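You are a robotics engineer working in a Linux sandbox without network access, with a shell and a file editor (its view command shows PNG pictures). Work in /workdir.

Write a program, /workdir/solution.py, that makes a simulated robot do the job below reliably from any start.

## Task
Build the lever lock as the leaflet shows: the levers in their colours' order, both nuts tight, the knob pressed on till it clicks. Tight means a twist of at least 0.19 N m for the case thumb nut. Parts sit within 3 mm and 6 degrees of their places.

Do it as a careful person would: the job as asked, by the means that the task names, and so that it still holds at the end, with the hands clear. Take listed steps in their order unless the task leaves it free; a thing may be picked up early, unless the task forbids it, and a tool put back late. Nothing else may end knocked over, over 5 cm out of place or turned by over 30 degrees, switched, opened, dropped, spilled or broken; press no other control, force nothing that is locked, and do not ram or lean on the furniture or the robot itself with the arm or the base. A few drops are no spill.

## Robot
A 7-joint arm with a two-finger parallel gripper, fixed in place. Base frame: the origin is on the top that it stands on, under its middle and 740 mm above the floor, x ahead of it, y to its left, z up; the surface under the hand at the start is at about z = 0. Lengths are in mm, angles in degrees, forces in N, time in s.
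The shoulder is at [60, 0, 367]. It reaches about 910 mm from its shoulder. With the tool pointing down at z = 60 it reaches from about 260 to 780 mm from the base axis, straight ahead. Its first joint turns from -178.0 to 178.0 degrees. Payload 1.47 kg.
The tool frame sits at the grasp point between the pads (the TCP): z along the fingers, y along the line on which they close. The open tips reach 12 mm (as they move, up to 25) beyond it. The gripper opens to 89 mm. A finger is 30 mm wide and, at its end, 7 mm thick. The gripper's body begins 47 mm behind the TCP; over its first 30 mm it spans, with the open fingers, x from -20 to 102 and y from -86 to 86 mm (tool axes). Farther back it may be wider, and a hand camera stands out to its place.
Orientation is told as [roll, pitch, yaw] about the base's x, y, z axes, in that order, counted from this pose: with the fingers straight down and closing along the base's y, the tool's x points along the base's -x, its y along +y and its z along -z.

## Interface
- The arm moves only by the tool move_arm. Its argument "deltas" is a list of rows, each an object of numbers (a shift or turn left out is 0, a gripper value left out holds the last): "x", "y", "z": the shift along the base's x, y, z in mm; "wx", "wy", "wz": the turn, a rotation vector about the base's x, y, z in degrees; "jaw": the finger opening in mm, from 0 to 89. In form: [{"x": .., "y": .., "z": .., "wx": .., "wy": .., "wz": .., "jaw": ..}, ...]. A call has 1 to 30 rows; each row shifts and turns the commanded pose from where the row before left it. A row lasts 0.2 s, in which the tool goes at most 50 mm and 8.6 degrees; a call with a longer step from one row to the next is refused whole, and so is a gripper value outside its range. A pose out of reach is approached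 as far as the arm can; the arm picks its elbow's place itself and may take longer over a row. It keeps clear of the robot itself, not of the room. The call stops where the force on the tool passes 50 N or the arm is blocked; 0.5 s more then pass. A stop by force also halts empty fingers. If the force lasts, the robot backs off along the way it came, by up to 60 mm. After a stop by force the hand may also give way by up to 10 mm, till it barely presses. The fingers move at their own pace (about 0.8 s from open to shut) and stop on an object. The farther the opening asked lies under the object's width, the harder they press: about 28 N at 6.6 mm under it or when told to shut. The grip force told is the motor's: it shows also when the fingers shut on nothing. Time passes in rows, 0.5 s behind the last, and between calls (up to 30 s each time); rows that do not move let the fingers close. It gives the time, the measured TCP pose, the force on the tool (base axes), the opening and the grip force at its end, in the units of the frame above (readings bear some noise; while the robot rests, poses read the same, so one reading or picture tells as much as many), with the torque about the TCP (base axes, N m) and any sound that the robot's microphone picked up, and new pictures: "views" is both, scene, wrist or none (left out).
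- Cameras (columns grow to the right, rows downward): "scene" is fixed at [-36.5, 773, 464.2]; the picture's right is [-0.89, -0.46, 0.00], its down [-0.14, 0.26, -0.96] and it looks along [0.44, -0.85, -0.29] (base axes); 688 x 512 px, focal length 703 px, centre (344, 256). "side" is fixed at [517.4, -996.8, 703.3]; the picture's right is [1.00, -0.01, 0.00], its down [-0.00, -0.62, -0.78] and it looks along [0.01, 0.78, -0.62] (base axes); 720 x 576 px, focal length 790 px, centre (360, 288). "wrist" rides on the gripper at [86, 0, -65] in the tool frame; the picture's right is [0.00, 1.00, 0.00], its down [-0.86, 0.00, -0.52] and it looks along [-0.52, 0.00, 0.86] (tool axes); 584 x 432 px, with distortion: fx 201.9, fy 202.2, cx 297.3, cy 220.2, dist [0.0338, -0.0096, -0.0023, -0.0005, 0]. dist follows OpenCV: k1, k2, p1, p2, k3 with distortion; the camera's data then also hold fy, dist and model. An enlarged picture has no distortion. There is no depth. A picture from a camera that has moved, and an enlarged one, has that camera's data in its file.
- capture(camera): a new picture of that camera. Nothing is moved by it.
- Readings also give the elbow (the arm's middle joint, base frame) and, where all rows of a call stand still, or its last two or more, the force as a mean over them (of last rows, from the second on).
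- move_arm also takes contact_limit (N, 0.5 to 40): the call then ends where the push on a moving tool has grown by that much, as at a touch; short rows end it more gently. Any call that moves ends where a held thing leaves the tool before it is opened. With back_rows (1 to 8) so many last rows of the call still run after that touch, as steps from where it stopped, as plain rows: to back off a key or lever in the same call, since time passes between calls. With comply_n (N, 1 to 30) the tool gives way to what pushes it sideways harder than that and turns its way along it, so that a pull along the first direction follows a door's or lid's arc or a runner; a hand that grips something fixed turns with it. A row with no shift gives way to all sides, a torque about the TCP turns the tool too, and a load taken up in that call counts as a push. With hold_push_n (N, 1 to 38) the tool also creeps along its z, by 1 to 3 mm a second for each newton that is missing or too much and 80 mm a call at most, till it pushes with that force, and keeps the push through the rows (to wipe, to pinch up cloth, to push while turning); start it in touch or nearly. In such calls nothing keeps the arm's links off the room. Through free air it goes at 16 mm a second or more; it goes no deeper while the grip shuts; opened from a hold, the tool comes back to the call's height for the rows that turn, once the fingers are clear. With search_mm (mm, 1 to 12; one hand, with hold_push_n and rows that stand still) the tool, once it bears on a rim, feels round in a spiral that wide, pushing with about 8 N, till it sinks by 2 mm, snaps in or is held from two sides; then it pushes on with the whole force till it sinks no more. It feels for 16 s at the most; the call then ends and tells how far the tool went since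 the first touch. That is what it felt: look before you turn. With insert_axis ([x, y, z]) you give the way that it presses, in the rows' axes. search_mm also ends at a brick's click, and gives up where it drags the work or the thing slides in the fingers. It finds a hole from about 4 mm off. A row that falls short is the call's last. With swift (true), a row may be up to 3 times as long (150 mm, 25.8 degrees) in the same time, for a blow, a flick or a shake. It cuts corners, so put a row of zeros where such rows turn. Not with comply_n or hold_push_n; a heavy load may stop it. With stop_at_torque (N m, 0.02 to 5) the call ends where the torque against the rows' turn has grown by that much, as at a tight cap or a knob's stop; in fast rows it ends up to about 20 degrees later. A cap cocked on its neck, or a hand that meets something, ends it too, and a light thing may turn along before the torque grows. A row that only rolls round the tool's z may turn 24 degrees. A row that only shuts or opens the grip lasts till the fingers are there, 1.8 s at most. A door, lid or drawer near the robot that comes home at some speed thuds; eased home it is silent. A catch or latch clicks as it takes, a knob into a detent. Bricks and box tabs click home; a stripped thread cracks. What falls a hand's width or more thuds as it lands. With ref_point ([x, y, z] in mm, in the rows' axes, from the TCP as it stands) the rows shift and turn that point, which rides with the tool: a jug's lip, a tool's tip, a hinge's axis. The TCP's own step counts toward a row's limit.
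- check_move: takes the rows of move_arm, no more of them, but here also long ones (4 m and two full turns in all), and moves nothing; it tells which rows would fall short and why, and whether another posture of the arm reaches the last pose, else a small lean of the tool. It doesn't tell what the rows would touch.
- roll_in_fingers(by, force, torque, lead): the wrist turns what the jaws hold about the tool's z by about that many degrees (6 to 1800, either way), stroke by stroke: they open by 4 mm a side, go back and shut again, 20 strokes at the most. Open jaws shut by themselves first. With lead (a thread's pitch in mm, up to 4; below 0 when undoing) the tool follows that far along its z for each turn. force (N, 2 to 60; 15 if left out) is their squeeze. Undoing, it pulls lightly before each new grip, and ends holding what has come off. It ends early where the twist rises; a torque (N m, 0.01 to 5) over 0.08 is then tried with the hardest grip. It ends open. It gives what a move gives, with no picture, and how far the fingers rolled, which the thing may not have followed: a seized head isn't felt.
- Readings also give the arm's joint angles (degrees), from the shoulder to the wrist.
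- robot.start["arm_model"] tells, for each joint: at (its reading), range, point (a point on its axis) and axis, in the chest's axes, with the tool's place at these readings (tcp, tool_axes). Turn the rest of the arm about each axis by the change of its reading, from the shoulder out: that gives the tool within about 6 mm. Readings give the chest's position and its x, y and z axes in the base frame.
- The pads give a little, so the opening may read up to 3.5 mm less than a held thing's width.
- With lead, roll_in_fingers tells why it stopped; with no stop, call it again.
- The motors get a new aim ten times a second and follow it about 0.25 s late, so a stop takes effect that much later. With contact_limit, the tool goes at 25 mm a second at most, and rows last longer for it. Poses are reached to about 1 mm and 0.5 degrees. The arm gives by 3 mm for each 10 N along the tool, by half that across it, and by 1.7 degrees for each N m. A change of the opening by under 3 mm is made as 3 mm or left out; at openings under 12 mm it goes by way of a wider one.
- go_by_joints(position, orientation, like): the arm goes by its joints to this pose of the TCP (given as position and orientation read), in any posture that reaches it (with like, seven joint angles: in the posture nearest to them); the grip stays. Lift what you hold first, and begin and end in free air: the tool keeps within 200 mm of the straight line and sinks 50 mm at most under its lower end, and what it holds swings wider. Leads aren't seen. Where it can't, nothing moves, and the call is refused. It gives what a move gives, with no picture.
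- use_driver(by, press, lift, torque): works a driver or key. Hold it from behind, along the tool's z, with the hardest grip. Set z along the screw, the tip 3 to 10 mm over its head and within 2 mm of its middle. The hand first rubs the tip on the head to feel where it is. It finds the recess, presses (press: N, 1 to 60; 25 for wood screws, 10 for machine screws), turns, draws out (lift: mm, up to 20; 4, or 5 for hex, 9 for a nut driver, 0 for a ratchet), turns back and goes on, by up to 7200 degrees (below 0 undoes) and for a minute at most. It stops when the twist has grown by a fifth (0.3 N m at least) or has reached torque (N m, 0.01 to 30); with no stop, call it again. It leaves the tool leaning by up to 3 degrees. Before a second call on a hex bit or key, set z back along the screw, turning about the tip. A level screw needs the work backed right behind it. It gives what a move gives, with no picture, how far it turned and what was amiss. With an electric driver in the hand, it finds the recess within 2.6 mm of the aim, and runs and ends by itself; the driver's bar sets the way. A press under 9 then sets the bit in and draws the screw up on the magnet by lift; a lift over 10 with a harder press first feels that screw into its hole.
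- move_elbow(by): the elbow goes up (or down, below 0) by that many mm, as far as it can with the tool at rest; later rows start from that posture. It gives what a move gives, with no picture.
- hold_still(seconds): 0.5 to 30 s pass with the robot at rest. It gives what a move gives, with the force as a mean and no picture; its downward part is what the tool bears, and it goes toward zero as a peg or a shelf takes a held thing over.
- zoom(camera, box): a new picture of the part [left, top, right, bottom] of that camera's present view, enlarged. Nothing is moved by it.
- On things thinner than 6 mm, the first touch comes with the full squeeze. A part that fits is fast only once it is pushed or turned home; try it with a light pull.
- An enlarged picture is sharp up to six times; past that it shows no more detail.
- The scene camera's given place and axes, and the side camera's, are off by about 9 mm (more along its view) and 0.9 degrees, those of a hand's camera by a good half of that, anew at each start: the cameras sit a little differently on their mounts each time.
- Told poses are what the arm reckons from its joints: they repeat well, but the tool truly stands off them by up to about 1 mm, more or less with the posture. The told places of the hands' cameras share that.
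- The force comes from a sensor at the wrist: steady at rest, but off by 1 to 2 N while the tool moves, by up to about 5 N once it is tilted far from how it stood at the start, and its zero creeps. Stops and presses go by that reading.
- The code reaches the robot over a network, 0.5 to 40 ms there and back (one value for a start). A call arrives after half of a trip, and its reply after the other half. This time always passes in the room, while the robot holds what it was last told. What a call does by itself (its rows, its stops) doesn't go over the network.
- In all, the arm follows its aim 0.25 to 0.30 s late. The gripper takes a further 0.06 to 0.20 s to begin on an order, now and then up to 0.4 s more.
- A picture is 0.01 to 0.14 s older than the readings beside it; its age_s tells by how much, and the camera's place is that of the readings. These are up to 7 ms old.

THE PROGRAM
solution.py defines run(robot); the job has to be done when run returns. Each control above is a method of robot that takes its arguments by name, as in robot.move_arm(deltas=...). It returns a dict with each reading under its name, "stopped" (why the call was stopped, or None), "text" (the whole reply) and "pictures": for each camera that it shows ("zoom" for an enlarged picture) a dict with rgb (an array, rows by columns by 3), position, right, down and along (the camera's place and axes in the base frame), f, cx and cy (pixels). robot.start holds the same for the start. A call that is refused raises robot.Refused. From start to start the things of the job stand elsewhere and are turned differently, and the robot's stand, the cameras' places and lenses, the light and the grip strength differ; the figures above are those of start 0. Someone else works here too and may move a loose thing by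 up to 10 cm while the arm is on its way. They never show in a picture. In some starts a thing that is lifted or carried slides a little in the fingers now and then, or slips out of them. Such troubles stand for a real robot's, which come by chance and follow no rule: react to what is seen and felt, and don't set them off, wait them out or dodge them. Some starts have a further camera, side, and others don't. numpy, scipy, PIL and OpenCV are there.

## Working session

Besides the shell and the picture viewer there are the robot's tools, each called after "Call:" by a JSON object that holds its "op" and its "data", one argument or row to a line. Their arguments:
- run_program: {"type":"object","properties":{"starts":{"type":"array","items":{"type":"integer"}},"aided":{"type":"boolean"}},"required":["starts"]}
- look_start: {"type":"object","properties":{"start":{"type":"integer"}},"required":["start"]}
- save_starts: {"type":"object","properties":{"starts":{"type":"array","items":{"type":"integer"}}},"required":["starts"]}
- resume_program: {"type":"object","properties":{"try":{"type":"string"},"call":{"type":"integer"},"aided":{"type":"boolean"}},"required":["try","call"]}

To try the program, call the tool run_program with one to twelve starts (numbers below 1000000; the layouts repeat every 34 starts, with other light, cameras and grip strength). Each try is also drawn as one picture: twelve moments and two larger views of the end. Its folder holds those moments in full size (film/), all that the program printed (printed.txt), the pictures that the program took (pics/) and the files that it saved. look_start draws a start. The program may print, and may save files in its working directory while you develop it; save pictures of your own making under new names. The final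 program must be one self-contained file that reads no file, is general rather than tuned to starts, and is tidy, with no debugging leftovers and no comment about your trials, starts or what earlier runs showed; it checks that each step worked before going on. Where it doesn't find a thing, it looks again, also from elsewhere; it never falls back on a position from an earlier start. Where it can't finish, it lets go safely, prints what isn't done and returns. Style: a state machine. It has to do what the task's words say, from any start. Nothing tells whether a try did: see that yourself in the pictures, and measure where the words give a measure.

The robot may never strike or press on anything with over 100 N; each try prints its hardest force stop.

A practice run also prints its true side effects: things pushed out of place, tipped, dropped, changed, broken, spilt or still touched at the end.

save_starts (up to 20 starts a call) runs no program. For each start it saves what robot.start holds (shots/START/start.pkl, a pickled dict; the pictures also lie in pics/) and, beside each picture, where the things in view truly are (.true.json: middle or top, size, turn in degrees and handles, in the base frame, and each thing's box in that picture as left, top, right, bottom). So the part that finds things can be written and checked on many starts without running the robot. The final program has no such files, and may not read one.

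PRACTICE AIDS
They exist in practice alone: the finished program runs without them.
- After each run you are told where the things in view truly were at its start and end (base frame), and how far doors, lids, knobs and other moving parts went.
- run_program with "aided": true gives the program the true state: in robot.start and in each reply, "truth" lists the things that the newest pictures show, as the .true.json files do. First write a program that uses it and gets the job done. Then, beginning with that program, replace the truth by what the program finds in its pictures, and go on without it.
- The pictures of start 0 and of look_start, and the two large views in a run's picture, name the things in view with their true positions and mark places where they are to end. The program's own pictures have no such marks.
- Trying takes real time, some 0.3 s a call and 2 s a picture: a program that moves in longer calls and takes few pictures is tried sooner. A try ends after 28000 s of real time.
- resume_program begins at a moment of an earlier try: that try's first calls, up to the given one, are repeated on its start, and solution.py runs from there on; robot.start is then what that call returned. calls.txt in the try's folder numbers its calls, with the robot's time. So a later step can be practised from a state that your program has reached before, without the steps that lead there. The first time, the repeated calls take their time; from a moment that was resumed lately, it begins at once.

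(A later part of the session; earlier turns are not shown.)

```bash
cd /workdir; cat src/j_job.py
```

```text
# ------------------------------------------------------------------------------------------------ the job

TRIES = 12                  # how often one part may be begun
SURVEY = ((-180, 10), (-160, -200), (0, -210), (0, 10), (160, 20), (160, -200), (320, -190), (380, -80), (300, 20))
WORK_PLACE = (((-320, -340), (450, 165)), ((-420, -420), (520, 175)))     # searched at first, and later on
NUT_WIDTH = NUT.handles[0].width
SNUG, TIGHT = 0.09, 0.19    # twists in N m: of a nut that has come down on the cover, and of a tight one
PUSHES = (8, 14, 20, 26, 32, 38, 38)    # in N, on the knob
STROKES = 26                # the half turns that a nut may take
SEARCH = [radius * np.array([np.cos(2.4 * n), np.sin(2.4 * n)]) for n, radius in enumerate(0.32 * np.arange(22) ** 0.5)]
FAILURES = 20               # how many steps may fail in all
BAD_DATA = (ValueError, IndexError, cv2.error)      # what a fit or a plan raises when it has nothing to go on


class Job(Worker):
    """The state machine: each state does one step, checks it and returns the next state."""

    def __init__(self, robot):
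        super().__init__(robot)
        self.plan = self.planner = None
        self.surveys = self.tries = self.failures = self.strokes = 0
        self.snug = False       # whether the nut in work has come down on the cover
        self.idle_twist = 0.0   # what the wrist reads with the fingers free

    def start(self):
        """Draws the hand in, away from whatever may stand around, and turns it to the middle of its range."""
        arm = self.arm
        at = polar(arm.aim)
        at[3] += 360 * round((arm.reading["joint angles"][6] - at[3]) / 360)
        inside = np.r_[np.clip(at[0], -70, 10), 370, 300, at[3], 0, 0]
        way = np.vstack([np.linspace(at, inside, 4), np.linspace(inside, inside * (1, 1, 1, 0, 0, 0), 5)])
        arm.move(*(from_polar(*at) for at in way))
        arm.raise_elbow()
        return self.find_case

    def find_case(self):
        arm = self.arm
        for azimuth in (-10, -40, 20):
            way = np.linspace(polar(arm.aim), (azimuth, 360, 300, 0, 0, -25), 4)
            arm.move(*(from_polar(*at) for at in way), jaw=WIDE_OPEN, rest=2)
            spots = apply(shift(SHOULDER[0]) @ turn(z=azimuth), lattice((350, 560), (-280, 0, 280), (0,)))
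            views = [arm.zoom(spot, 130) for spot in spots]
            relief = Relief([views], (250, -450), (750, 450), np.eye(4))
            for pose, in relief.search(CASE, UP, (MAT_TOP,), 3):
                fit = refine(Body(CASE, pose), views, spread=(5, 5, 10, 1, 1, 4), reach=5, slack=0.4)
                if fit.score > 0.3 and fit.seen > 300:
                    self.kit = arm.chain.kit = fit.pose
                    return self.calibrate
        raise Failure("the lock case was not found")

    def calibrate(self):
        """Looks at the case from many sides to learn where it stands and how the camera sits on the hand."""
        eyes, cases, miss = [], [], np.inf
        for roll, lean in ((0, 0), (45, 18), (135, 0), (90, -16), (-45, 18), (-135, 0), (-90, 18), (0, -16)):
            point = apply(self.kit, (10, 0, 45))
            if self.face(point, (210,), lambda at, sight: abs(at[3] - roll) + 2 * abs(at[5] + lean)) is None:
                continue
            view = self.arm.zoom(apply(self.kit, lattice((-70, 100), (-55, 55), (50,))), 2)
            fit = max((refine(Body(CASE, self.kit), [view], spread=(6, 6, 6, 1, 1, 1), reach=reach, most=2000)
                       for reach in (2, 5, 12)), key=lambda fit: fit.score)
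            if fit.score > 0.3:
                eyes.append(view.pose @ inverse(self.arm.mount))
                cases.append(eyes[-1] @ inverse(view.pose) @ fit.pose)
                self.arm.mount, self.kit, miss = calibrated(eyes, cases)
        if len(eyes) < 4 or miss > 0.5:
            self.kit, self.arm.mount = None, np.eye(4)
            raise Failure("the views of the case do not agree")
        return self.survey

    def survey(self):
        """Looks over the whole work place, each time from other spots, and finds all the loose parts."""
        again = min(self.surveys, 1)
        aside = apply(turn(z=140 * self.surveys), (45 * again, 0, 0))
        stations = self.overviews([(apply(self.kit, aside + (x, y, 0)), 0) for x, y in SURVEY], 100)
        loose = [part for part in self.parts if not part.done and (part is not self.part or part.pose is None)]
        self.surveys += 1
        self.identify(loose, stations, WORK_PLACE[again], again)
        return self.next_part

    def seek(self):
        """Looks for the part around the place where it was lost; it may lie there in any way."""
        point = np.r_[self.part.lost_at[:2], 20]
        stations = self.overviews([(point, apply(spin @ turn(z=50 * self.tries), 70 * EX)) for spin in spins(120)], 55)
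        place = undo(self.kit, point)[:2]
        for rigour in (1, 2):
            if self.part.pose is None:
                self.identify([self.part], stations, (place - 110, place + 110), rigour)
        return self.survey if self.part.pose is None else self.next_part

    def identify(self, parts, stations, area, rigour):
        """Takes the best sightings that do not get in each other's way; looks closer at the doubtful ones."""
        def merit(sighting):
            body = Body(sighting[0].shape, sighting[1].pose)
            alike = sum(other.shape is body.shape and norm(other.middle - body.middle) < 8 for other in self.mirages)
            return sighting[1].score * 0.85 ** alike

        doubts = Counter()
        fixed = self.bodies()[:2] + [part.body for part in self.parts if part not in parts and part.pose is not None]
        sightings = sorted(sight_parts(parts, stations, fixed, self.kit, area, rigour), key=merit, reverse=True)
        for part in parts:
            part.lose()
        for kind, fit in sightings:
            part = next((part for part in parts if part.kind is kind and part.pose is None), None)
            if part is None or any(Body(kind.shape, fit.pose).overlap(other) > 0.06 for other in self.bodies()):
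                continue
            if merit((kind, fit)) >= SURE:
                part.pose = fit.pose
            elif doubts[kind] < 4:
                doubts[kind] += 1
                part.pose = fit.pose
                part.pose, _ = self.examine(part, self.credible)
        sort_levers([part for part in parts if part.kind is LEVER], stations)

    @property
    def credible(self):
        """The score from which a close look is believed; it sinks as the search goes on."""
        return LIKELY - 0.015 * max(self.tries - 2, 0)

    def next_part(self):
        part = next((part for part in self.parts if not part.done), None)
        if part is None:
            return self.finish
        if part is not self.part:
            self.part, self.tries, self.wary = part, 0, False
        self.tries += 1
        if self.tries > TRIES or self.failures >= FAILURES:
            return self.finish
        return self.inspect if part.pose is not None else self.survey if part.lost_at is None else self.seek

    def inspect(self):
        """Looks closely at the part in work."""
        part = self.part
        pose, views = self.examine(part, self.credible)
        seen = part
        if pose is not None and part.kind is LEVER:
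            seen, pose = self.read_lever(pose, views)
        if pose is None or seen.done:
            part.lose()
            return self.seek
        part.pose, seen.pose = seen.pose, pose      # two levers that were mistaken for each other change places
        if seen is not part:
            return self.next_part
        if part.near_seat(self.kit):
            self.follow_case()
            part.pose = pose
        if part.sits(self.kit):
            return self.seated
        if part.fast:
            raise Failure(f"the {part.name} is fast but does not sit as it should")
        self.planner = Planner(self.arm.chain, self.kit, self.bodies(part), part)
        return self.choose_grip

    def read_lever(self, pose, views):
        """Tells which lever has been seen, and its pose; the outline is the same both ways up, but not the print."""
        printed, misses = face_up(pose, views), paint_misses(pose, views)
        lever = min(self.parts, key=lambda part: misses.get(part.name, np.inf)) if printed else self.part
        return lever, pose if printed == (pose[2, 2] > 0) else pose @ LEVER_OVER

    def choose_grip(self):
        self.plan = self.planner.plan()
        if self.plan is None or len(self.part.refused) > 15:
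            self.part.refused = ()
            raise Failure(f"no grip was found for the {self.part.name}")
        if self.plan.seating and self.part.kind is NUT:
            spin = polar(self.plan.target @ self.plan.grip)[3] - polar(self.on_nut())[3]
            self.plan = self.plan._replace(target=self.plan.target @ turn(z=spin))
        return self.approach

    def approach(self):
        """Goes over the part and looks whether it still lies as it did."""
        arm, part, plan = self.arm, self.part, self.plan
        grip, end = part.pose @ plan.grip, plan.target @ plan.grip
        terrain, laden = self.overall(part), self.outline(plan.width, inverse(plan.grip))
        hover = over(withdrawn(grip, 25), self.overall(), mitten_points(round(plan.opening)))
        onward = [withdrawn(grip, 25), grip, *route(grip, over(end, terrain, laden), terrain, laden), end]
        if not self.travel(hover, onward, plan.opening):
            part.refused += (grip,)
            return self.choose_grip
        view = arm.zoom(part.body.hull, 6)
        fit = refine(part.body, [view], self.bodies(part), (0.7, 0.7, 0.3, 0.3, 0.3, 1.5), reach=2)
        if fit.seen < 25:       # something else hides it from here
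            return self.pick
        if fit.score < 0.7 * LIKELY:
            part.refused += (grip,)
            return self.next_part
        part.pose = fit.pose
        return self.pick

    def pick(self):
        """Shuts the fingers on the part; where they would have little of it, they go down till they touch."""
        arm, part, plan = self.arm, self.part, self.plan
        grip = part.pose @ plan.grip
        x, _, z = undo(plan.grip, part.kind.shape.skin).T
        bite = np.minimum(PAD - np.abs(x), tip_reach(plan.width) - z).max()
        flat = bite < 5 and (part.kind.drop > 2.5 or not plan.seating)
        if self.grope(withdrawn(grip, 25), 4, 5) and not self.grope(grip @ shift(z=2.7 * flat), 3, 2.5) and not flat:
            arm.move(withdrawn(arm.aim, 0.7))
        if norm(grip[:3, 3] - arm.tool[:3, 3]) > 2.5 + 1.2 * flat:
            part.refused += (grip,)
            raise Failure(f"the fingers met something on their way to the {part.name}")
        arm.grip(0)
        if not -plan.give < arm.opening - plan.width < 2:
            raise Failure(f"the fingers did not close on the {part.name}")
        self.held, self.held_width = inverse(arm.tool) @ part.pose, arm.opening
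        return self.lift

    def lift(self):
        """Lifts the part clear of what is around it; from under the stand's edge it is drawn out first."""
        way, hull = [self.arm.aim], self.part.body.hull
        if STAND.gaps(lift(hull[:, :2], STAND_TOP))[0] < 4:
            way += [raised(way[0], 6), shift(STAND_FRONT + 6 - hull[:, 0].min(), 0, 6) @ way[0]]
        rise = self.planner.around.lifts(way[-1:], self.outline())[0, -3]
        if not all(self.grope(pose, 25, 5) for pose in way[1:] + [raised(way[-1], np.clip(rise, 0, 60) + 12)]):
            self.held = None
            raise Failure(f"the {self.part.name} is stuck")
        self.check_hold()
        return self.carry

    def bring(self):
        """Takes the part over the place where it is to go, if the arm can."""
        goal = self.plan.target @ inverse(self.held)
        return self.travel(over(goal, self.overall(), self.outline()), [goal])

    def carry(self):
        if not self.bring():
            raise Failure(f"the {self.part.name} cannot be brought to its place")
        return self.insert if self.plan.seating else self.set_down

    def set_down(self):
        self.check_hold()
        target = self.plan.target @ inverse(self.held)
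        if self.grope(raised(target, 8), 4, 5):
            self.grope(raised(target, -2))
        return self.release

    def insert(self):
        """Lowers the part into its seat; where it is held up, tries again a little aside."""
        arm, part, seat = self.arm, self.part, inverse(self.kit) @ self.plan.target
        self.see_hold()
        self.follow_case()
        target = self.kit @ seat
        terrain = Terrain(self.kit, self.bodies(part), target[:3, 3])
        hand, offsets = hand_points(round(self.plan.width + RELEASE_SPARE)), list(SEARCH)
        hold, arm.clicked = self.held, False    # each look starts from this hold, so that its errors do not add up
        for _ in SEARCH:
            goal, aside = target @ inverse(self.held), offsets.pop(0)
            entry = max(terrain.lifts([goal], self.outline())[0, -4], 0) + 9
            if arm.aim[2, 3] < goal[2, 3] + entry:
                self.grope(raised(arm.aim, goal[2, 3] + entry - arm.aim[2, 3]), 15, 4)
            self.grope(raised(goal, entry), 4, 5)
            self.held = hold
            self.see_hold()
            if norm(apply(self.held - hold, part.kind.shape.hull)).max() > 2:
                hold = self.held
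            falls = terrain.lifts([target @ inverse(self.held)], hand)[0, :3] + 0.8
            slid = norm(step_between(self.held, inverse(self.plan.grip), part.kind.shape.middle)) > 5
            if slid and falls[0] > part.kind.drop + 2:
                raise Failure(f"the {part.name} has slid too far in the fingers")
            fall = np.clip(falls[falls < part.kind.drop + 2].max(initial=falls[0]), -1, part.kind.drop)
            goal = self.kit_near(target[:3, 3]) @ shift(*aside) @ seat @ inverse(self.held)
            arm.settle(raised(goal, entry))
            free = arm.force
            self.grope(raised(goal, fall), 2.5)
            if arm.tool[2, 3] - goal[2, 3] < max(fall, 0) + 1.8 + part.kind.proud:
                return self.start_thread if part.kind is NUT else self.release
            nudge = ((arm.force - free) @ self.kit[:3, :3])[:2]
            if norm(nudge) > 0.5 and norm(aside) < 1.6:
                offsets.insert(0, aside + 0.55 * unit(nudge))
        raise Failure(f"the {part.name} does not go into its seat")

    def see_hold(self):
        if not self.check_hold():
            raise Failure(f"the {self.part.name} cannot be made out in the fingers")

    def release(self):
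        arm, part = self.arm, self.part
        part.pose, self.held = arm.tool @ self.held, None
        self.let_go(self.plan.width)
        if self.plan.seating:
            return self.verify
        part.pose, part.releases = at_rest(part.body), (*part.releases, part.pose[2, :3])
        return self.next_part

    def open_fingers(self, width, spare):
        """Opens the fingers beyond a part's width, as far as there is room."""
        arm = self.arm
        terrain = Terrain(self.kit, self.bodies(self.part), arm.tool[:3, 3], 150)
        openings = [min(round(width + more), WIDE_OPEN) for more in np.linspace(spare, RELEASE_SPARE, 6)]
        roomy = [opening for opening in openings if terrain.room([arm.tool], hand_points(opening), -1.5)[0] >= 1]
        arm.grip(max((roomy + openings[-1:])[0], 12))

    def let_go(self, width):
        self.open_fingers(width, 12)
        self.grope(withdrawn(self.arm.aim, 25), 8, 5)
        self.arm.move(raised(self.arm.aim, 25), rest=2)

    def verify(self):
        """Looks whether the part sits in its seat."""
        part = self.part
        seated = Body(part.kind.shape, part.kind.nearest(self.kit @ part.seat, part.pose))
        fit = fit_in_seat(seated, [self.arm.zoom(seated.hull, 10)], self.bodies(part))
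        part.pose = fit.pose
        return self.seated if fit.score > LIKELY and part.sits(self.kit) else self.next_part

    def seated(self):
        part = self.part
        if part.kind.proud and not part.fast:
            return self.reach_nut if part.kind is NUT else self.press
        part.done = True
        return self.next_part

    def on_nut(self, turned=0.0, height=0.0):
        """The tool's pose at a nut's stud, so far into a half turn whose ends are clear of the cover's boss."""
        azimuth, radius, seat = polar(self.kit @ self.part.seat @ DOWN)[:3]
        roll = np.clip((azimuth - heading(self.kit[:3, 0])) % 180 - 180, -150, -30)
        return from_polar(azimuth, radius, seat + 4.5 + tip_reach(NUT_WIDTH) + height, roll + turned)

    def start_thread(self):
        """Gives the nut half a turn about its own axis under a light push, so that the thread takes."""
        arm, axis = self.arm, (self.arm.tool @ self.held)[:3, 3]
        arm.move(*(nudged(arm.aim, np.r_[np.zeros(5), -angle], axis) for angle in span(30, 180, 30)), hold_push_n=3)
        arm.aim = arm.tool
        self.part.pose, self.held, self.strokes, self.snug = arm.tool @ self.held, None, 0, False
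        return self.regrip

    def reach_nut(self):
        if not self.travel(self.on_nut(0, 30), [self.on_nut(), self.on_nut(90), self.on_nut(180)], NUT_WIDTH + 7):
            raise Failure(f"the {self.part.name} is out of reach")
        self.strokes, self.snug = 0, False
        return self.regrip

    def regrip(self):
        """Opens the fingers, turns them back above the cover's boss and takes the nut anew."""
        arm = self.arm
        self.strokes += 1
        if self.strokes > STROKES:
            raise Failure(f"the {self.part.name} does not get tight")
        self.open_fingers(NUT_WIDTH, 7)
        turned = wrapped(polar(arm.aim)[3] - polar(self.on_nut(90))[3]) + 90
        arm.move(self.on_nut(turned, 10), rest=0)
        arm.roll(-turned, jaw=NUT_WIDTH + 7)
        if not self.grope(self.on_nut(), 4, 5):
            raise Failure(f"the fingers met something on their way to the {self.part.name}")
        self.idle_twist = arm.twist
        arm.grip(0)
        if not -4 < arm.opening - NUT_WIDTH < 1.5:
            raise Failure(f"the fingers did not close on the {self.part.name}")
        return self.tighten if self.snug else self.screw

    def screw(self):
        """Runs the nut down by half a turn, or till it is snug."""
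        self.snug = not self.arm.roll(180, stop_at_torque=SNUG)
        return self.regrip

    def tighten(self):
        """Turns the nut as hard as the grip allows, then feels in small steps whether that is tight."""
        arm, twists = self.arm, []
        arm.roll(35, swing=4, rest=0)
        for _ in range(25):
            arm.roll(2, rest=0)
            twists.append(arm.twist - self.idle_twist)
            if twists[-1] > TIGHT + max(0.08 - 0.004 * len(twists), 0.02):
                self.part.fast = True
                self.let_go(NUT_WIDTH)
                return self.verify
        self.snug = max(twists) > SNUG
        return self.regrip

    def press(self):
        """Presses on the knob with the shut fingers, harder and harder, till it clicks."""
        arm, knob = self.arm, self.part
        top = rigid(place=apply(knob.pose, 2 * knob.kind.shape.middle)) @ DOWN
        azimuth, radius, height = polar(top)[:3]
        touch = from_polar(azimuth, radius, height + tip_reach(0), np.clip(polar(arm.aim)[3], -90, 90))
        if not self.travel(raised(touch, 20), [touch], 0):
            raise Failure("the knob is out of reach")
        if self.grope(raised(touch, -4)):
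            raise Failure("the fingers did not meet the knob")
        for push in PUSHES:
            drift = (touch - arm.tool)[:2, 3]
            arm.move(shift(*drift) @ arm.aim, stride=1, rest=8, hold_push_n=push)
            if arm.clicked:
                break
        arm.move(raised(arm.aim, 50), stride=8, rest=2)
        arm.aim = arm.tool
        knob.fast = arm.clicked
        return self.verify if knob.fast else self.next_part

    def recover(self):
        """Frees the hand after a step that failed, and has a new look around."""
        arm, part = self.arm, self.part
        if self.kit is None:
            return self.start
        if self.holding():
            return self.park
        if self.held is not None:
            part.pose, self.held = arm.tool @ self.held, None
            return self.trace_fall
        if arm.reading["gripper_force"] > 5:
            self.open_fingers(arm.opening, 8)
        self.rise()
        return self.survey

    def trace_fall(self):
        """A part that has been dropped may have fallen into its seat; else it is sought."""
        part = self.part
        self.rise()
        if not part.near_seat(self.kit):
            part.lose()
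            return self.seek
        part.pose = part.kind.nearest(self.kit @ part.seat, part.pose)
        return self.next_part

    def park(self):
        """Takes a part that will not go where it should to a free spot, to grip it anew."""
        self.rise()
        for target in self.planner.parkings(self.arm.tool @ self.held, inverse(self.held)):
            self.plan = self.plan._replace(target=target, seating=False)
            if self.bring():
                return self.set_down
        self.put_down()
        return self.trace_fall

    def put_down(self):
        """Lowers what the fingers hold till it touches, and lets it go."""
        arm, part = self.arm, self.part
        arm.move(raised(arm.aim, -150), stride=4, contact_limit=3)
        part.pose, self.held = arm.tool @ self.held, None
        self.let_go(self.held_width)

    def finish(self):
        """Puts down what the fingers still hold, right where they are, and takes the hand clear."""
        arm = self.arm
        if self.holding():
            self.put_down()
        arm.move(raised(arm.aim, np.clip(260 - arm.aim[2, 3], 0, 100)))
        return self.report

    def report(self):
        missing = [part.name for part in self.parts if not part.done]
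        print("Not done: " + ", ".join(missing) if missing else "The lock is built.")

    def after(self, failure):
        """The state that follows on a failure."""
        print(f"Trouble: {failure}")
        self.failures += 1
        beyond = self.failures - FAILURES
        return self.recover if beyond <= 0 else self.finish if beyond == 1 else self.report


def run(robot):
    job = Job(robot)
    state = job.start
    while state:
        try:
            state = state()
        except (Failure, robot.Refused, *BAD_DATA) as failure:
            state = job.after(failure)
```

```bash
cd /workdir; cat dev/t_drop.py; echo ------; cat dev/t_log.py; echo ------; cat dev/build.py; cat dev/S
```

```text
# ---- development tail (after t_log.py): drops parts once on purpose, skips those that cannot be finished
import zlib
FAILURES=90;TRIES=7;SKIPS=[0];DROPPED=set();ARMED=[0];RNG=[];DROP=globals().get('DROP','');TRUE={}
_carry,_order,_next=Job.carry,Arm.order,Job.next_part
def carry(s):
    if not RNG: RNG.append(np.random.default_rng(zlib.crc32(s.kit.tobytes())))
    if s.part.name not in DROPPED and (not DROP or any(w in s.part.name for w in DROP.split(','))): DROPPED.add(s.part.name);ARMED[0]=1
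    return _carry(s)
def order(s,rows,**k):
    if ARMED[0] and len(rows)>4:
        ARMED[0]=0;n=RNG[0].integers(3,min(9,len(rows)-1)) if RNG[0].random()<.85 else RNG[0].integers(3,len(rows)-1)
        rows=[dict(r) for r in rows[:n+1]];rows[n-2]['jaw']=float(s.opening+9);log('  DROP',JOB[0].part.name,'row',n)
        _order(s,rows,**k);return _order(s,[{'jaw':0.}])
    return _order(s,rows,**k)
def next_part(s):
    o=_next(s)
    if o==s.finish and not all(p.done for p in s.parts) and s.failures<FAILURES:
        SKIPS[0]+=1
        if SKIPS[0]>1: return o
        log('!! SKIPPED',s.part.name);print('SKIPPED',s.part.name);s.part.done=True
        if s.part.kind is LEVER:
            for p in s.parts:
                if p.kind is LEVER and not p.done: p.seat=raised(p.seat,-3)
        return s.next_part
    return o
Job.carry,Arm.order,Job.next_part=carry,order,next_part
_zoom=Arm.zoom
def zoom(s,*a):
    class R:
        def zoom(_,**k):
            o=r.zoom(**k);j=JOB[0]
            if j.part and j.held is None and j.part.name in DROPPED:
                w=j.part.name.replace('first ','').replace('second ','').replace(' lever',' lock').replace('key','bit key').replace('knob','door knob')
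                for t in o.get('truth') or ():
                    if w in t['name']:
                        p=undo(j.kit,t['centre']);key=(t['name'],*np.round(p/3))
                        if key not in TRUE: TRUE[key]=1;log('  true',t['name'],r1(p,0),'tilt',t['tilt'])
            return o
    r=s.robot;s.robot=R()
    try: return _zoom(s,*a)
    finally: s.robot=r
Arm.zoom=zoom
def after(s,f): 
    s.failures+=1;return s.recover if s.failures<=FAILURES else s.report
Job.after=after
------
# ---- development tail: logs states and calls, saves overlays and resumable states
import pickle,time,traceback,os
STOP=globals().get('STOP');RESUME=globals().get('RESUME');LOG=open('log.txt','w');CALLS=[0];JOB=[None]
def log(*a): print(*a,file=LOG,flush=True)
def r1(v,n=1): return str(np.round(np.asarray(v,float),n).tolist()).replace(', ',' ')
def pack(v): return (cv2.imencode('.jpg',v.rgb,[1,97])[1],v.f,v.centre,v.pose,v.screens.items)
class Spy:
    def __init__(s,r):
        s.r=r;s.start=r.start;s.Refused=r.Refused
        if RESUME:
            now=r.hold_still(seconds=.5);_,s.state,d=min(RESUME,key=lambda x:abs(x[0]+1.5-now['time_s']));d=pickle.loads(d);d['pictures']['wrist']['rgb']=np.zeros(d['pictures']['wrist']['rgb'],np.uint8);s.start={**now,**d}
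        pickle.dump({k:s.start[k] if k!='pictures' else dict(wrist=s.start[k]['wrist']) for k in('arm_model','pictures','chest position')},open('start.pkl','wb'))
    def __getattr__(s,n):
        def call(**k):
            CALLS[0]+=1;o=getattr(s.r,n)(**k)
            if n=='check_move':
                if 'every row is in reach' not in o['text']: log('    #%d CHECK'%CALLS[0],o['text'][:200])
            elif n!='zoom':
                j=JOB[0];d=k.get('deltas',[]);tot=[sum(r.get(a,0) for r in d) for a in 'xyz']
                p=undo(j.kit,o['position']) if j.kit is not None else o['position']
                log('    #%d t%.0f %s n%d d%s %s-> %s F%s M%s w%.1f'%(CALLS[0],o['time_s'],n[:6],len(d),r1(tot),''.join('%s=%s '%(a[:7],b) for a,b in k.items() if a not in('deltas','position','orientation','like')),r1(p),r1(o['ft_force']),r1(o['wrist_torque'],2),o['width'])+(' j'+r1(o['joint angles'],0).replace('.0','') if len(d)>5 or not d else ''),(o['stopped'] or '').replace('the force on the tool changed by as much as was asked','TOUCH'),*['%s:%s'%(a,b) for a,b in o.items() if a not in s.start and a not in('stopped','text','pictures','truth') and 'mean' not in a and 'joints allow' not in a])
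                for l in o['text'].split('\n'):
                    if any(w in l.lower() for w in('sound','heard','click','thud','crack','leant')): log('      SOUND',l[:150])
                if o['stopped'] and not os.path.exists('stop.txt'): open('stop.txt','w').write(o['text'])
            return o
        return call
FITS=[]
_mv=Arm.move
def mv(s,*p,**k):
    o=_mv(s,*p,**k);j=JOB[0]
    if o and p and j.kit is not None: log('      miss',r1((s.tool-p[-1])[:3,3]@j.kit[:3,:3]))
    return o
Arm.move=mv
def spy_fit(name):
    f=globals()[name]
    def g(*a,**k):
        o=f(*a,**k);j=JOB[0]
        if name=='best_fit':
            if a[5]>.25: return o
            body,views,others=Body(a[0].shape,a[1][0]),a[2],a[3]
        else: body,views,others=a[0],a[1] if isinstance(a[1],list) else [a[1]],a[2]
        fr=a[3] if name=='fit_in_hand' else j.kit
        d=step_between(body.pose,o.pose,body.shape.middle);d=np.r_[d[:3]@fr[:3,:3],d[3:]@fr[:3,:3]]
        log('  F%d %s %s score %.2f seen %d moved %s at %s tilt %.1f'%(len(FITS),name,j.part and j.part.name,o.score,o.seen,r1(d),r1(apply(inverse(j.kit)@o.pose,body.shape.middle)),angle_between(o.pose[:3,2],EZ)))
        shapes=[CASE,HOLDERS]+[p.kind.shape for p in j.parts]
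        pickle.dump((name,shapes.index(body.shape),body.pose,o,[pack(v) for v in views],[(shapes.index(b.shape),b.pose) for b in others],fr,j.kit) if 0 else (name,shapes.index(body.shape),body.pose,tuple(o),[pack(v) for v in views],[(shapes.index(b.shape),b.pose) for b in others],fr,j.kit),open('F%d.pkl'%len(FITS),'wb'));FITS.append(1)
        return o
    globals()[name]=g
for n in('best_fit','fit_in_hand','fit_in_seat'): spy_fit(n)
_ck=Worker.kit_near
def ck(s,p):
    k=s.kit;o=_ck(s,p);log('  kit moved',r1((apply(o,undo(k,p))-p)@k[:3,:3],2),'(none)' if o is k else '');return o
Worker.kit_near=ck
_pc=pushed_case
def pushed_case(kit,st,others):
    t=time.time();o=_pc(kit,st,others);f=fit_case(kit,showing(st,Body(CASE,kit)),others)
    log('  case %.2f seen %d %.1fs'%(f.score,f.seen,time.time()-t),'' if o is None else 'PUSHED '+r1(step_between(kit,o)));return o
_sp=sight_parts
SV=[]
def sight_parts(parts,stations,fixed,kit,area,th):
    o=_sp(parts,stations,fixed,kit,area,th);shapes=[CASE,HOLDERS]+[p.kind.shape for p in JOB[0].parts];pickle.dump((kit,([p.name for p in parts],[(shapes.index(b.shape),b.pose) for b in fixed],area,th),[[pack(v) for v in s] for s in stations]),open('survey%d.pkl'%len(SV),'wb'));log('  V%d'%len(SV));SV.append(1)
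    for k in dict.fromkeys(p.kind for p in parts): log('  sight',[p.name for p in parts if p.kind is k][0],' '.join('%.2f@%d,%d'%(f.score,*undo(kit,Body(k.shape,f.pose).middle)[:2]) for kk,f in o if kk is k)[:150])
    return o
def run(robot):
    robot=Spy(robot);job=JOB[0]=Job(robot);state=job.start;states={};t0=time.time();trail=[]
    if RESUME:
        CALLS[0],job.kit,job.arm.mount,P,job.surveys=pickle.loads(robot.state);state=job.next_part;CALLS[0]+=1
        for p,(q,d) in zip(job.parts,P): p.pose,p.done,p.fast=q,d,d
        job.arm.chain.kit=job.kit
        for p in job.parts:
            if p.pose is None and not p.done and globals().get('LOST'): p.lost_at=apply(job.kit,(*dict(eval(LOST))[CALLS[0]-1],20))
    while state:
        n=state.__name__
        if n=='next_part':
            states[CALLS[0]]=pickle.dumps((CALLS[0],job.kit,job.arm.mount,[(p.pose,p.done) for p in job.parts],job.surveys));pickle.dump(states,open('states.pkl','wb'))
            if RESUME and STOP=='1' and job.part and job.part.done or STOP and any(p.done and p.name==STOP for p in job.parts): state=job.finish;continue
        log('==',n,job.part and job.part.name,'call',CALLS[0],'real %d'%(time.time()-t0),'mem',__import__('resource').getrusage(0).ru_maxrss//1024)
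        if n=='approach':
            pl=job.plan;a,b=polar(job.part.pose@pl.grip),polar(pl.target@pl.grip)
            log('  plan %s cost %.1f w%d/%d tip %s pick r%d roll %d lean %d,%d  end r%d roll %d lean %d,%d tilt %d'%('seat' if pl.seating else 'TABLE',pl.cost,pl.width,pl.opening,r1(apply(pl.grip,(0,0,tip_reach(pl.width)))),*a[[1,3,4,5]],*b[[1,3,4,5]],angle_between(pl.target[:3,2],EZ)))
        if n=='report':
            k=job.kit;print('kit',r1(k[:3,3]),round(heading(k[:3,0]),1)) if k is not None else 0
        try: state=state()
        except (Failure,robot.Refused) as f:
            log('!! FAILURE',f);state=job.after(f)
        except Exception: log(traceback.format_exc());print(traceback.format_exc()[-600:]);break
------
# build.py [VAR=value ...] [resume=RUNDIR:CALL] [tail.py ...]
import glob,sys,pickle
src=''.join(open(f).read() for f in sorted(glob.glob('/workdir/src/*.py')))
open('/workdir/dev/sol.py','w').write(src)
for f in sys.argv[1:]:
    if f.startswith('resume='):
        import re;R=[]
        for item in f[7:].split(','):
            d,c=item.split(':');d=glob.glob('/workdir/runs/%s*'%d)[0];S=pickle.load(open(d+'/states.pkl','rb'));c=max(S) if c=='last' else int(c)
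            st=pickle.load(open(d+'/start.pkl' if glob.glob(d+'/start.pkl') else '/workdir/shots/%s/start.pkl'%re.search(r'start(\d+)',d)[1],'rb'));w=dict(st['pictures']['wrist']);w['rgb']=w['rgb'].shape
            t=[float(m[2]) for m in re.finditer(r'#(\d+) t(\d+)',open(d+'/log.txt').read()) if int(m[1])<=c][-1]
            R.append((t,S[c],pickle.dumps(dict(arm_model=st['arm_model'],pictures=dict(wrist=w),**{'chest position':st['chest position']}))));print(d,c,t)
        src+='\nRESUME=%r\n'%R
    elif '=' in f: src+='\n%s=%r\n'%tuple(f.split('=',1))
    else: src+='\n\n'+open('/workdir/dev/'+f).read()
open('/workdir/solution.py','w').write(src)
compile(src,'solution.py','exec');print(len(src.splitlines()),'lines')
#!/usr/bin/env python3
# S RUN : per part: looks(e) picks(p) insertion tries(i) surveys(S) table(T) failures(!), lowest scores
import sys,glob,re
for d in sorted(glob.glob('/workdir/runs/%s*'%sys.argv[1])):
    out={};cur='-';real=0
    try: L=open(d+'/log.txt').read().splitlines()
    except: continue
    for l in L:
        m=re.match(r'== (\w+) (.*) call (\d+) real (\d+)',l)
        if m:
            st,p,c,real=m.groups()
            if st!='next_part': cur=p.replace(' lever','').replace(' bolt','')[:6]
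            out[cur]=out.get(cur,'')+{'survey':'S','inspect':'e','pick':'p','park':'P','set_down':'T','tighten':'t','press':'k'}.get(st,'')
        elif l.startswith('  kit moved'): out[cur]+='i'
        elif l.startswith('!!'): out[cur]+='!%s '%c
        elif l.startswith('Traceback'): out[cur]+='CRASH'
    print(d.split('/')[-1],'real',real,' '.join('%s:%s'%(k,v) for k,v in out.items() if v not in('epi','S','','epit','epik') ))
```

```bash
cd /workdir; cat src/g_find.py
```

```text
# ----------------------------------------------------------------------------------------- finding things

BINS = 8                    # edge directions told apart in the coarse search
SURE, LIKELY = 0.5, 0.4     # the scores from which a part counts as seen: from afar, and from close by
FAINT = 0.25                # the score under which a fit means nothing
SHAKES = np.kron(np.diag([4, 4, 5, 14, 14, 20]), [[1], [-1]])      # steps that may lead out of a poor fit
ANY_WAY_UP = tuple((turn(z=137.5 * n) @ turn(y=np.degrees(np.arccos(z))))[:3, 2]
                   for n, z in enumerate(np.linspace(1, -1, 120)))


class Relief:
    """The evidence for level edges at any height over a patch of the table, fused from several viewpoints."""
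    CELL, LAYER, BORDER = 1.5, 3.0, 70

    def __init__(self, stations, low, high, frame):
        self.frame, self.low = frame, np.array(low, float) - self.BORDER * self.CELL
        self.size = ((np.array(high) - low) / self.CELL).astype(int) + 2 * self.BORDER
        self.grounds = [self.ground(views) for views in stations]
        self.layers = {}

    def ground(self, views):
        """A station's edges as they fall on the table, by direction, and where it saw the table."""
        half = self.CELL / 2
        plane = self.frame @ shift(*self.low - half / 2) @ np.diag([half, half, 1, 1])
        maps, seen = np.zeros((BINS, *self.size), np.float32), np.zeros(self.size, np.float32)
        for view in views:
            free = cv2.erode(view.spread(view.unscreened, plane, 2 * self.size), np.ones((3, 3)))
            y, x, width, height = (np.array(cv2.boundingRect(free)) + 1) // 2
            if min(width, height) < 8:
                continue
            fine = np.s_[2 * x:2 * (x + height - 1), 2 * y:2 * (y + width - 1)]
            coarse = np.s_[x:x + height - 1, y:y + width - 1]
            rgb, claimed = (view.spread(image, plane @ shift(2 * x, 2 * y), free[fine].shape)
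                            for image in (cv2.GaussianBlur(view.rgb, (0, 0), 0.6), np.sign(view.claimed)))
            gy, gx = slopes_of(rgb, 0.5)
            new = free[fine] * (1 - claimed)
            xx, xy, yy = (np.einsum("ijk,ijk->ij", a, b) * new for a, b in ((gx, gx), (gx, gy), (gy, gy)))
            for number, angle in enumerate(np.arange(BINS) * np.pi / BINS):
                c, s = float(np.cos(angle)), float(np.sin(angle))
                across = np.abs(c * c * xx + 2 * c * s * xy + s * s * yy)
                strength = np.maximum(np.sqrt(across) - 1.2 * np.sqrt(np.abs(xx + yy - across)) - 1, 0)
                strength = cv2.dilate(strength / (strength + 10), np.ones((3, 3)))
                strength = cv2.GaussianBlur(strength, (0, 0), 1.2)[::2, ::2]
                maps[number][coarse] = np.maximum(maps[number][coarse], strength)
            seen[coarse] = np.maximum(seen[coarse], free[fine][::2, ::2])
        maps = [m - 0.7 * cv2.blur(m, (9, 9)) for m in maps]
        return undo(self.frame, views[0].eye), [np.uint8(100 * m + 100.5) for m in maps + [seen]]

    def layer(self, number):
        if number not in self.layers:
            total = np.full((BINS + 1, *self.size), -100 * len(self.grounds), np.int16)
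            for eye, maps in self.grounds:
                scale = eye[2] / (eye[2] - number * self.LAYER)
                x, y = (eye[:2] - self.low) / self.CELL * (1 - scale)
                total += [cv2.warpAffine(m, np.array([[scale, 0, y], [0, scale, x]]), m.shape[::-1], borderValue=100,
                                         flags=cv2.INTER_LINEAR | cv2.WARP_INVERSE_MAP) for m in maps]
            shares = np.float32(150 / np.maximum(total[BINS], min(150, 100 * len(self.grounds))))
            self.layers[number] = np.int8(total[:BINS] * shares)
        return self.layers[number]

    def matches(self, shape, up, levels):
        """How well a shape's outline from above matches at each spot as it rests one way up; and in which pose."""
        width, height = self.size - 2 * self.BORDER
        best, poses = np.zeros((width, height), np.int32), []
        pose = shape.standing(up)
        points, along, weight = shape.contour(undo(pose, 2000 * EZ))
        weight = evened(weight, along @ pose[:3, :3].T)
        chosen = np.searchsorted(np.cumsum(weight), (np.arange(64) + 0.5) / 64 * weight.sum())
        points, along = apply(pose, points[chosen]), along[chosen] @ pose[:3, :3].T
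        for yaw in span(0, 360, min(30, np.degrees(3.5 / norm(points[:, :2]).max())))[:-1]:
            cells = np.int32(np.round(apply(turn(z=yaw), points)[:, :2] / self.CELL)) + self.BORDER
            bins = np.int32(np.round((heading(along.T) + yaw + 90) / 180 * BINS)) % BINS
            for level in levels:
                layers = np.int32(np.round((points[:, 2] + level) / self.LAYER))
                score = np.zeros((width, height), np.int16)
                for (x, y), number, direction in zip(np.clip(cells, 0, 2 * self.BORDER), layers, bins):
                    score += self.layer(number)[direction, x:x + width, y:y + height]
                np.maximum(best, (np.int32(score) << 14) + len(poses), out=best)
                poses.append(shift(z=level) @ turn(z=yaw) @ pose)
        return best, poses

    def search(self, shape, ups, levels, count, rivals=3):
        """For each of the spots where a shape matches best, its best poses with different ways up."""
        maps, poses = zip(*(self.matches(shape, up, levels) for up in ups))
        maps, radius = np.array(maps), int(max(0.4 * shape.radius, 9) / self.CELL)
        for _ in range(count):
            peak = np.unravel_index(maps.argmax(), maps.shape)[1:]
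            corner = np.maximum(np.array(peak) - radius, 0)
            near = maps[:, corner[0]:peak[0] + radius + 1, corner[1]:peak[1] + radius + 1]
            found = []
            for way in np.argsort(-near.max((1, 2)))[:rivals]:
                cell = corner + np.unravel_index(near[way].argmax(), near[way].shape)
                place = self.low + (cell + self.BORDER) * self.CELL
                found.append(self.frame @ shift(*place) @ poses[way][near[way].max() % (1 << 14)])
            near[:] = 0
            yield found


def showing(stations, body):
    """Of each station, the fewest views that show all that it saw of a body."""
    views = []
    for station in stations:
        shown = np.array([view.shows(view.project(body.hull)) for view in station])
        for _ in range(2):
            best = shown.sum(1).argmax()
            if shown[best].mean() > 0.1:
                views.append(station[best])
                shown &= ~shown[best]
    return views


def at_rest(body):
    """The pose in which a body comes to lie if it is let go on a level top."""
    up = body.pose[:3, :3] @ body.shape.settled(body.pose[2, :3])
    pose = nudged(body.pose, np.r_[0, 0, 0, rotation_vector(aligning(up, EZ))], body.middle)
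    return raised(pose, body.foot - Body(body.shape, pose).foot)


def strongest(fits):
    """The fit that the pictures bear out best; of two equal scores, the one from more edges counts for more."""
    return max(fits, key=lambda fit: fit.score * np.sqrt(fit.seen))


def flaw(body, others, terrain, kit):
    """By how many mm a body fails to lie as a thing can: it is sunk, afloat, wedged into another or off balance."""
    skin = apply(body.pose, body.shape.skin)
    sunk = (ground(kit, skin[:, 0], skin[:, 1], 2) - skin[:, 2]).max()
    gaps = skin[:, 2] - terrain.widened[terrain.cells(skin)][:, 3] / 10
    feet = cv2.convexHull(np.float32(skin[gaps < max(gaps.min(), 0) + 3, :2]))
    overhang = -cv2.pointPolygonTest(feet, apply(body.pose, body.shape.balance)[:2].tolist(), True)
    return max(sunk - 1, gaps.min() - 1, 60 * max(map(body.overlap, others)) - 1, 0.5 * overhang - 2, 0)


def best_fit(kind, guesses, views, others, kit, slack):
    """The best fit of a part near any of the guesses or their look-alikes; it favours one that lies flat."""
    terrain = Terrain(kit, others, apply(guesses[0], kind.shape.middle), kind.shape.radius + 45, 1.5)

    def fitted(pose, reach, spread=(3, 3, 3, 10, 10, 10)):
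        fit = refine(Body(kind.shape, pose), views, others, spread, reach=reach, slack=slack, most=450)
        doubt = flaw(Body(kind.shape, fit.pose), others, terrain, kit) / (50 * slack)
        return fit._replace(score=fit.score * np.exp(-doubt))

    fit = strongest([fitted(guess, 3.0) for guess in guesses])
    for step in SHAKES:
        if 0.2 < fit.score < SURE:
            fit = strongest([fit, fitted(nudged(fit.pose, step, apply(fit.pose, kind.shape.middle)), 5.0)])
    fit = strongest([fit] + [fitted(fit.pose @ like, 2.0) for like in kind.likes])
    up = min(kind.rests, key=lambda up: angle_between(up, fit.pose[2, :3]))
    if np.abs(up).max() < 1 or angle_between(up, fit.pose[2, :3]) > 8:
        return fit
    upright = rotation_vector(aligning(fit.pose[:3, :3] @ up, EZ))
    flat = nudged(fit.pose, np.r_[0, 0, 0, upright], apply(fit.pose, kind.shape.middle))
    foot = Body(kind.shape, flat).foot - kit[2, 3]
    level = min((0, MAT_TOP, *(home[2, 3] for home in kind.homes)), key=lambda level: abs(level - foot))
    if abs(level - foot) > 4:
        return fit
    flat = fitted(shift(z=level - foot) @ flat, 2.5, (3, 3, 0.3, 0.15, 0.15, 10))
    return flat if flat.score > fit.score - 0.04 else fit


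def sight_parts(parts, stations, fixed, kit, area, rigour):
    """The fits of these parts' kinds that the views offer.

    With rigour 0 the parts are taken to lie on the table or the mat, with 1 also on other things, with 2 in any way.
    """
    sightings, sure = [], []
    views = [view for station in stations for view in station]

    def note(kind, fit):
        sightings.append((kind, fit))
        body = Body(kind.shape, fit.pose)
        if fit.score > SURE + 0.05 and not any(body.clashes(other) for other in fixed + sure):
            sure.append(body)
            for view in views:
                view.claim([body])

    def missing(kind):
        return wanted[kind] - sum(body.shape is kind.shape for body in sure)

    for view in views:
        view.claim([Body(BARE_MAT, kit), *fixed])
    wanted = Counter(part.kind for part in parts)
    for kind in wanted:
        known = [part.pose for part in parts if part.kind is kind and part.pose is not None]
        for pose in [kit @ home for home in kind.homes] + known:
            body = Body(kind.shape, pose)
            fit = refine(body, showing(stations, body), fixed, (1, 1, 0.3, 0.2, 0.2, 3), reach=2, slack=0.3, most=450)
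            note(kind, fit._replace(score=1.2 * fit.score))
    relief = Relief(stations, *area, kit)
    for kind in filter(missing, wanted):
        levels = (0, MAT_TOP, *{home[2, 3] for home in kind.homes}) + (rigour > 0) * (22, FLOOR, 42, 52, WALL_TOP + 4)
        spots = relief.search(kind.shape, ANY_WAY_UP if rigour > 1 else kind.rests, levels, 50, 3 + rigour)
        free = ([pose for pose in poses if max(map(Body(kind.shape, pose).overlap, fixed + sure)) < 0.03 + 0.1 * rigour]
                for poses in spots)
        for number, poses in enumerate(islice(filter(None, free), 20)):
            if missing(kind) > 0 or number < 2:
                note(kind, best_fit(kind, poses, showing(stations, Body(kind.shape, poses[0])), fixed + sure, kit, 0.3))
    return [(kind, fit) for kind, fit in sightings if fit.score > FAINT]


def colours_on(pose, stretch, views):
    """The colours along a stretch of a lever's upper face, from each view that shows all of it."""
    spots = apply(pose, lattice(span(*stretch, 0.5), span(-6, 6, 0.5), (3 * (pose[2, 2] > 0),)))
    return [np.float32(sample(view.rgb, view.project(spots)[None])[0]) for view in views
            if view.shows(view.project(spots)).all() and not view.screens.hide(spots, view.eye).any()]


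def face_up(pose, views):
    """Whether a lever lies with its number and its paint upward; its back is plain brass."""
    contrasts = [np.percentile(norm(colours - np.median(colours, 0)), 90) / (norm(np.median(colours, 0)) + 20)
                 for colours in colours_on(pose, (49.5, 57.5), views)]
    return np.mean(contrasts or 1) > 0.2


def paint_misses(pose, views):
    """How far the colour at a lever's round end is off each of the paints."""
    colour = np.median(np.vstack(colours_on(pose, (8, 19), views) + [np.ones(3)]), axis=0) + 1
    return {f"{name} lever": norm(colour / colour.sum() - paint) for name, paint in PAINTS.items()}


def sort_levers(levers, stations):
    """Deals the poses found for levers out among the levers by their colours."""
    poses, costs = [lever.pose for lever in levers if lever.pose is not None], []
    for pose in poses:
        views = showing(stations, Body(LEVER.shape, pose))
        misses, trust = paint_misses(pose, views), 1 if face_up(pose, views) else 0.1
        costs.append([trust * misses[lever.name] ** 2 for lever in levers])
    for lever in levers:
        lever.pose = None
    for found, number in zip(*linear_sum_assignment(np.reshape(costs, (len(poses), len(levers))))):
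        levers[number].pose = poses[found]


def squared(pose, view):
    """The spindle's pose, turned to match the slant of its square's lower edge: a line with a blank face inside it."""
    angles = heading(undo(pose, view.eye)) + span(-50, 50, 1)
    lines = lattice(span(2, 5, 0.125), np.linspace(-3.1, 3.1, 20), (0,))
    pixels = np.reshape([view.project(apply(pose @ turn(z=angle), lines)) for angle in angles], (-1, 20, 2))
    x, y = unit(pixels[:, -1] - pixels[:, 0]).T[..., None, None]
    gx, gy = (sample(slope, pixels) for slope in view.slopes())
    strength = np.maximum(norm(gx * y - gy * x) - 1.5 * norm(gx * x + gy * y), 0)
    edges = np.sqrt(strength).mean(1).reshape(len(angles), -1)
    best = np.convolve((edges[:, 8:] - edges[:, :-8]).max(1), np.hanning(7), "same").argmax()
    return pose @ turn(z=(angles[best] + 45) % 90 - 45)


def fit_in_hand(guess, view, others, tool, play):
    """Fits a held part: where it is expected, or else where it may have slid to between the pads."""
    def fitted(poses, spread, reach):
        return [refine(Body(guess.shape, pose), [view], others, spread, tool, reach) for pose in poses]

    fit, = fitted([guess.pose], (0.4, 0.5, 0.3, 1, 1, play), 1.4)
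    slid = strongest(fitted([guess.pose, raised(guess.pose, -4)], (2, 0.5, 2, 1, 6, 1.5 * play), 3))
    if max(fit.score, slid.score) < LIKELY:
        pads = tool @ shift(z=15)
        poses = [raised(pads @ turn(0, swing, spin) @ inverse(pads) @ guess.pose, -fall)
                 for swing, spin, fall in lattice(range(-45, 46, 15), (-20, 0, 20), (0, 7, 14))]
        slid = strongest([slid] + fitted(poses, (4, 2, 4, 3, 10, 10), 5))
    fit = slid if slid.score > fit.score + 0.06 else fit
    if guess.shape is SPINDLE.shape and 20 < angle_between(undo(fit.pose, view.eye), EZ) < 60:
        fit, = fitted([squared(fit.pose, view)], (0.4, 0.5, 0.3, 1, 1, 0.1), 1.4)
    return fit


def fit_in_seat(seated, views, others):
    """Fits a part that has been let go at its seat: there, or else held up above it."""
    fit = refine(seated, views, others, (0.6, 0.6, 0.3, 0.5, 0.5, 3), reach=1.5)
    high = [refine(Body(seated.shape, shift(z=height) @ seated.pose), views, others, (1, 1, 2, 5, 5, 4), reach=3)
            for height in (0, 3, 6, 10)]
    high = max([fit] + [f for f in high if f.pose[2, 3] > seated.pose[2, 3] - 0.8], key=lambda fit: fit.score)
    return high if high.score > fit.score + 0.06 else fit


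def fit_case(kit, views, others):
    """Fits the case very near the pose that it is known to have."""
    return refine(Body(CASE, kit), views, others, (0.5, 0.5, 0.25, 0.03, 0.03, 0.08), reach=1.4, most=4000)


def pushed_case(kit, stations, others):
    """The kit's new pose if the views show clearly that it has been pushed, else None."""
    def fitted(guess):
        views = showing(stations, Body(CASE, guess))
        rough = refine(Body(CASE, guess), views, others, (4, 4, 0.25, 0.03, 0.03, 1.5), reach=6, most=2000)
        return fit_case(rough.pose, views, others)

    old, guesses = fit_case(kit, showing(stations, Body(CASE, kit)), others), [kit]
    if old.seen < 600:
        return None
    if old.score < FAINT:
        guesses = [kit @ shift(*by) for by in lattice((-8, 0, 8), (-8, 0, 8))]
        guesses += [pose for pose, in Relief(stations, (-100, -120), (140, 120), kit).search(CASE, UP, (MAT_TOP,), 5)]
    new = strongest(map(fitted, guesses))
    return new.pose if new.score > max(old.score + 0.06, 0.18) and new.seen > 600 else None


def calibrated(eyes, cases):
    """The camera's true mount and the kit's pose, from the case's poses as seen from the told camera poses."""
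    corners = lattice((-75, 100), (-58, 58), (45,))
    seen = [undo(eye, apply(case, corners)) for eye, case in zip(eyes, cases)]
    first = shift(*cases[0][:2, 3]) @ turn(z=heading(cases[0][:3, 0]))

    def poses(x):
        return shift(*x[:3]) @ turn(*x[3:6]), first @ shift(*x[6:9]) @ turn(*x[9:])

    def misses(x):
        mount, kit = poses(x)
        rows = [(apply(eye @ mount, points) - apply(kit, corners)).ravel() / 0.5 for eye, points in zip(eyes, seen)]
        return np.r_[np.concatenate(rows), x / (8, 8, 8, 1, 1, 1, 99, 99, 0.3, 0.03, 0.03, 99)]

    result = least_squares(misses, np.zeros(12), loss="soft_l1")
    return *poses(result.x), 0.5 * np.median(np.abs(result.fun))
```

```bash
cd /workdir; python3 dev/build.py DROP=nut,key,spindle,knob t_log.py t_drop.py; df -h /workdir | tail -1; du -sh runs; free -m
```

```text
2553 lines
/dev/vda        252G  8.6G   73G  11% /
7.0G	runs
               total        used        free      shared  buff/cache   available
Mem:            3984         382        3491          13         380        3602
Swap:              0           0           0
```

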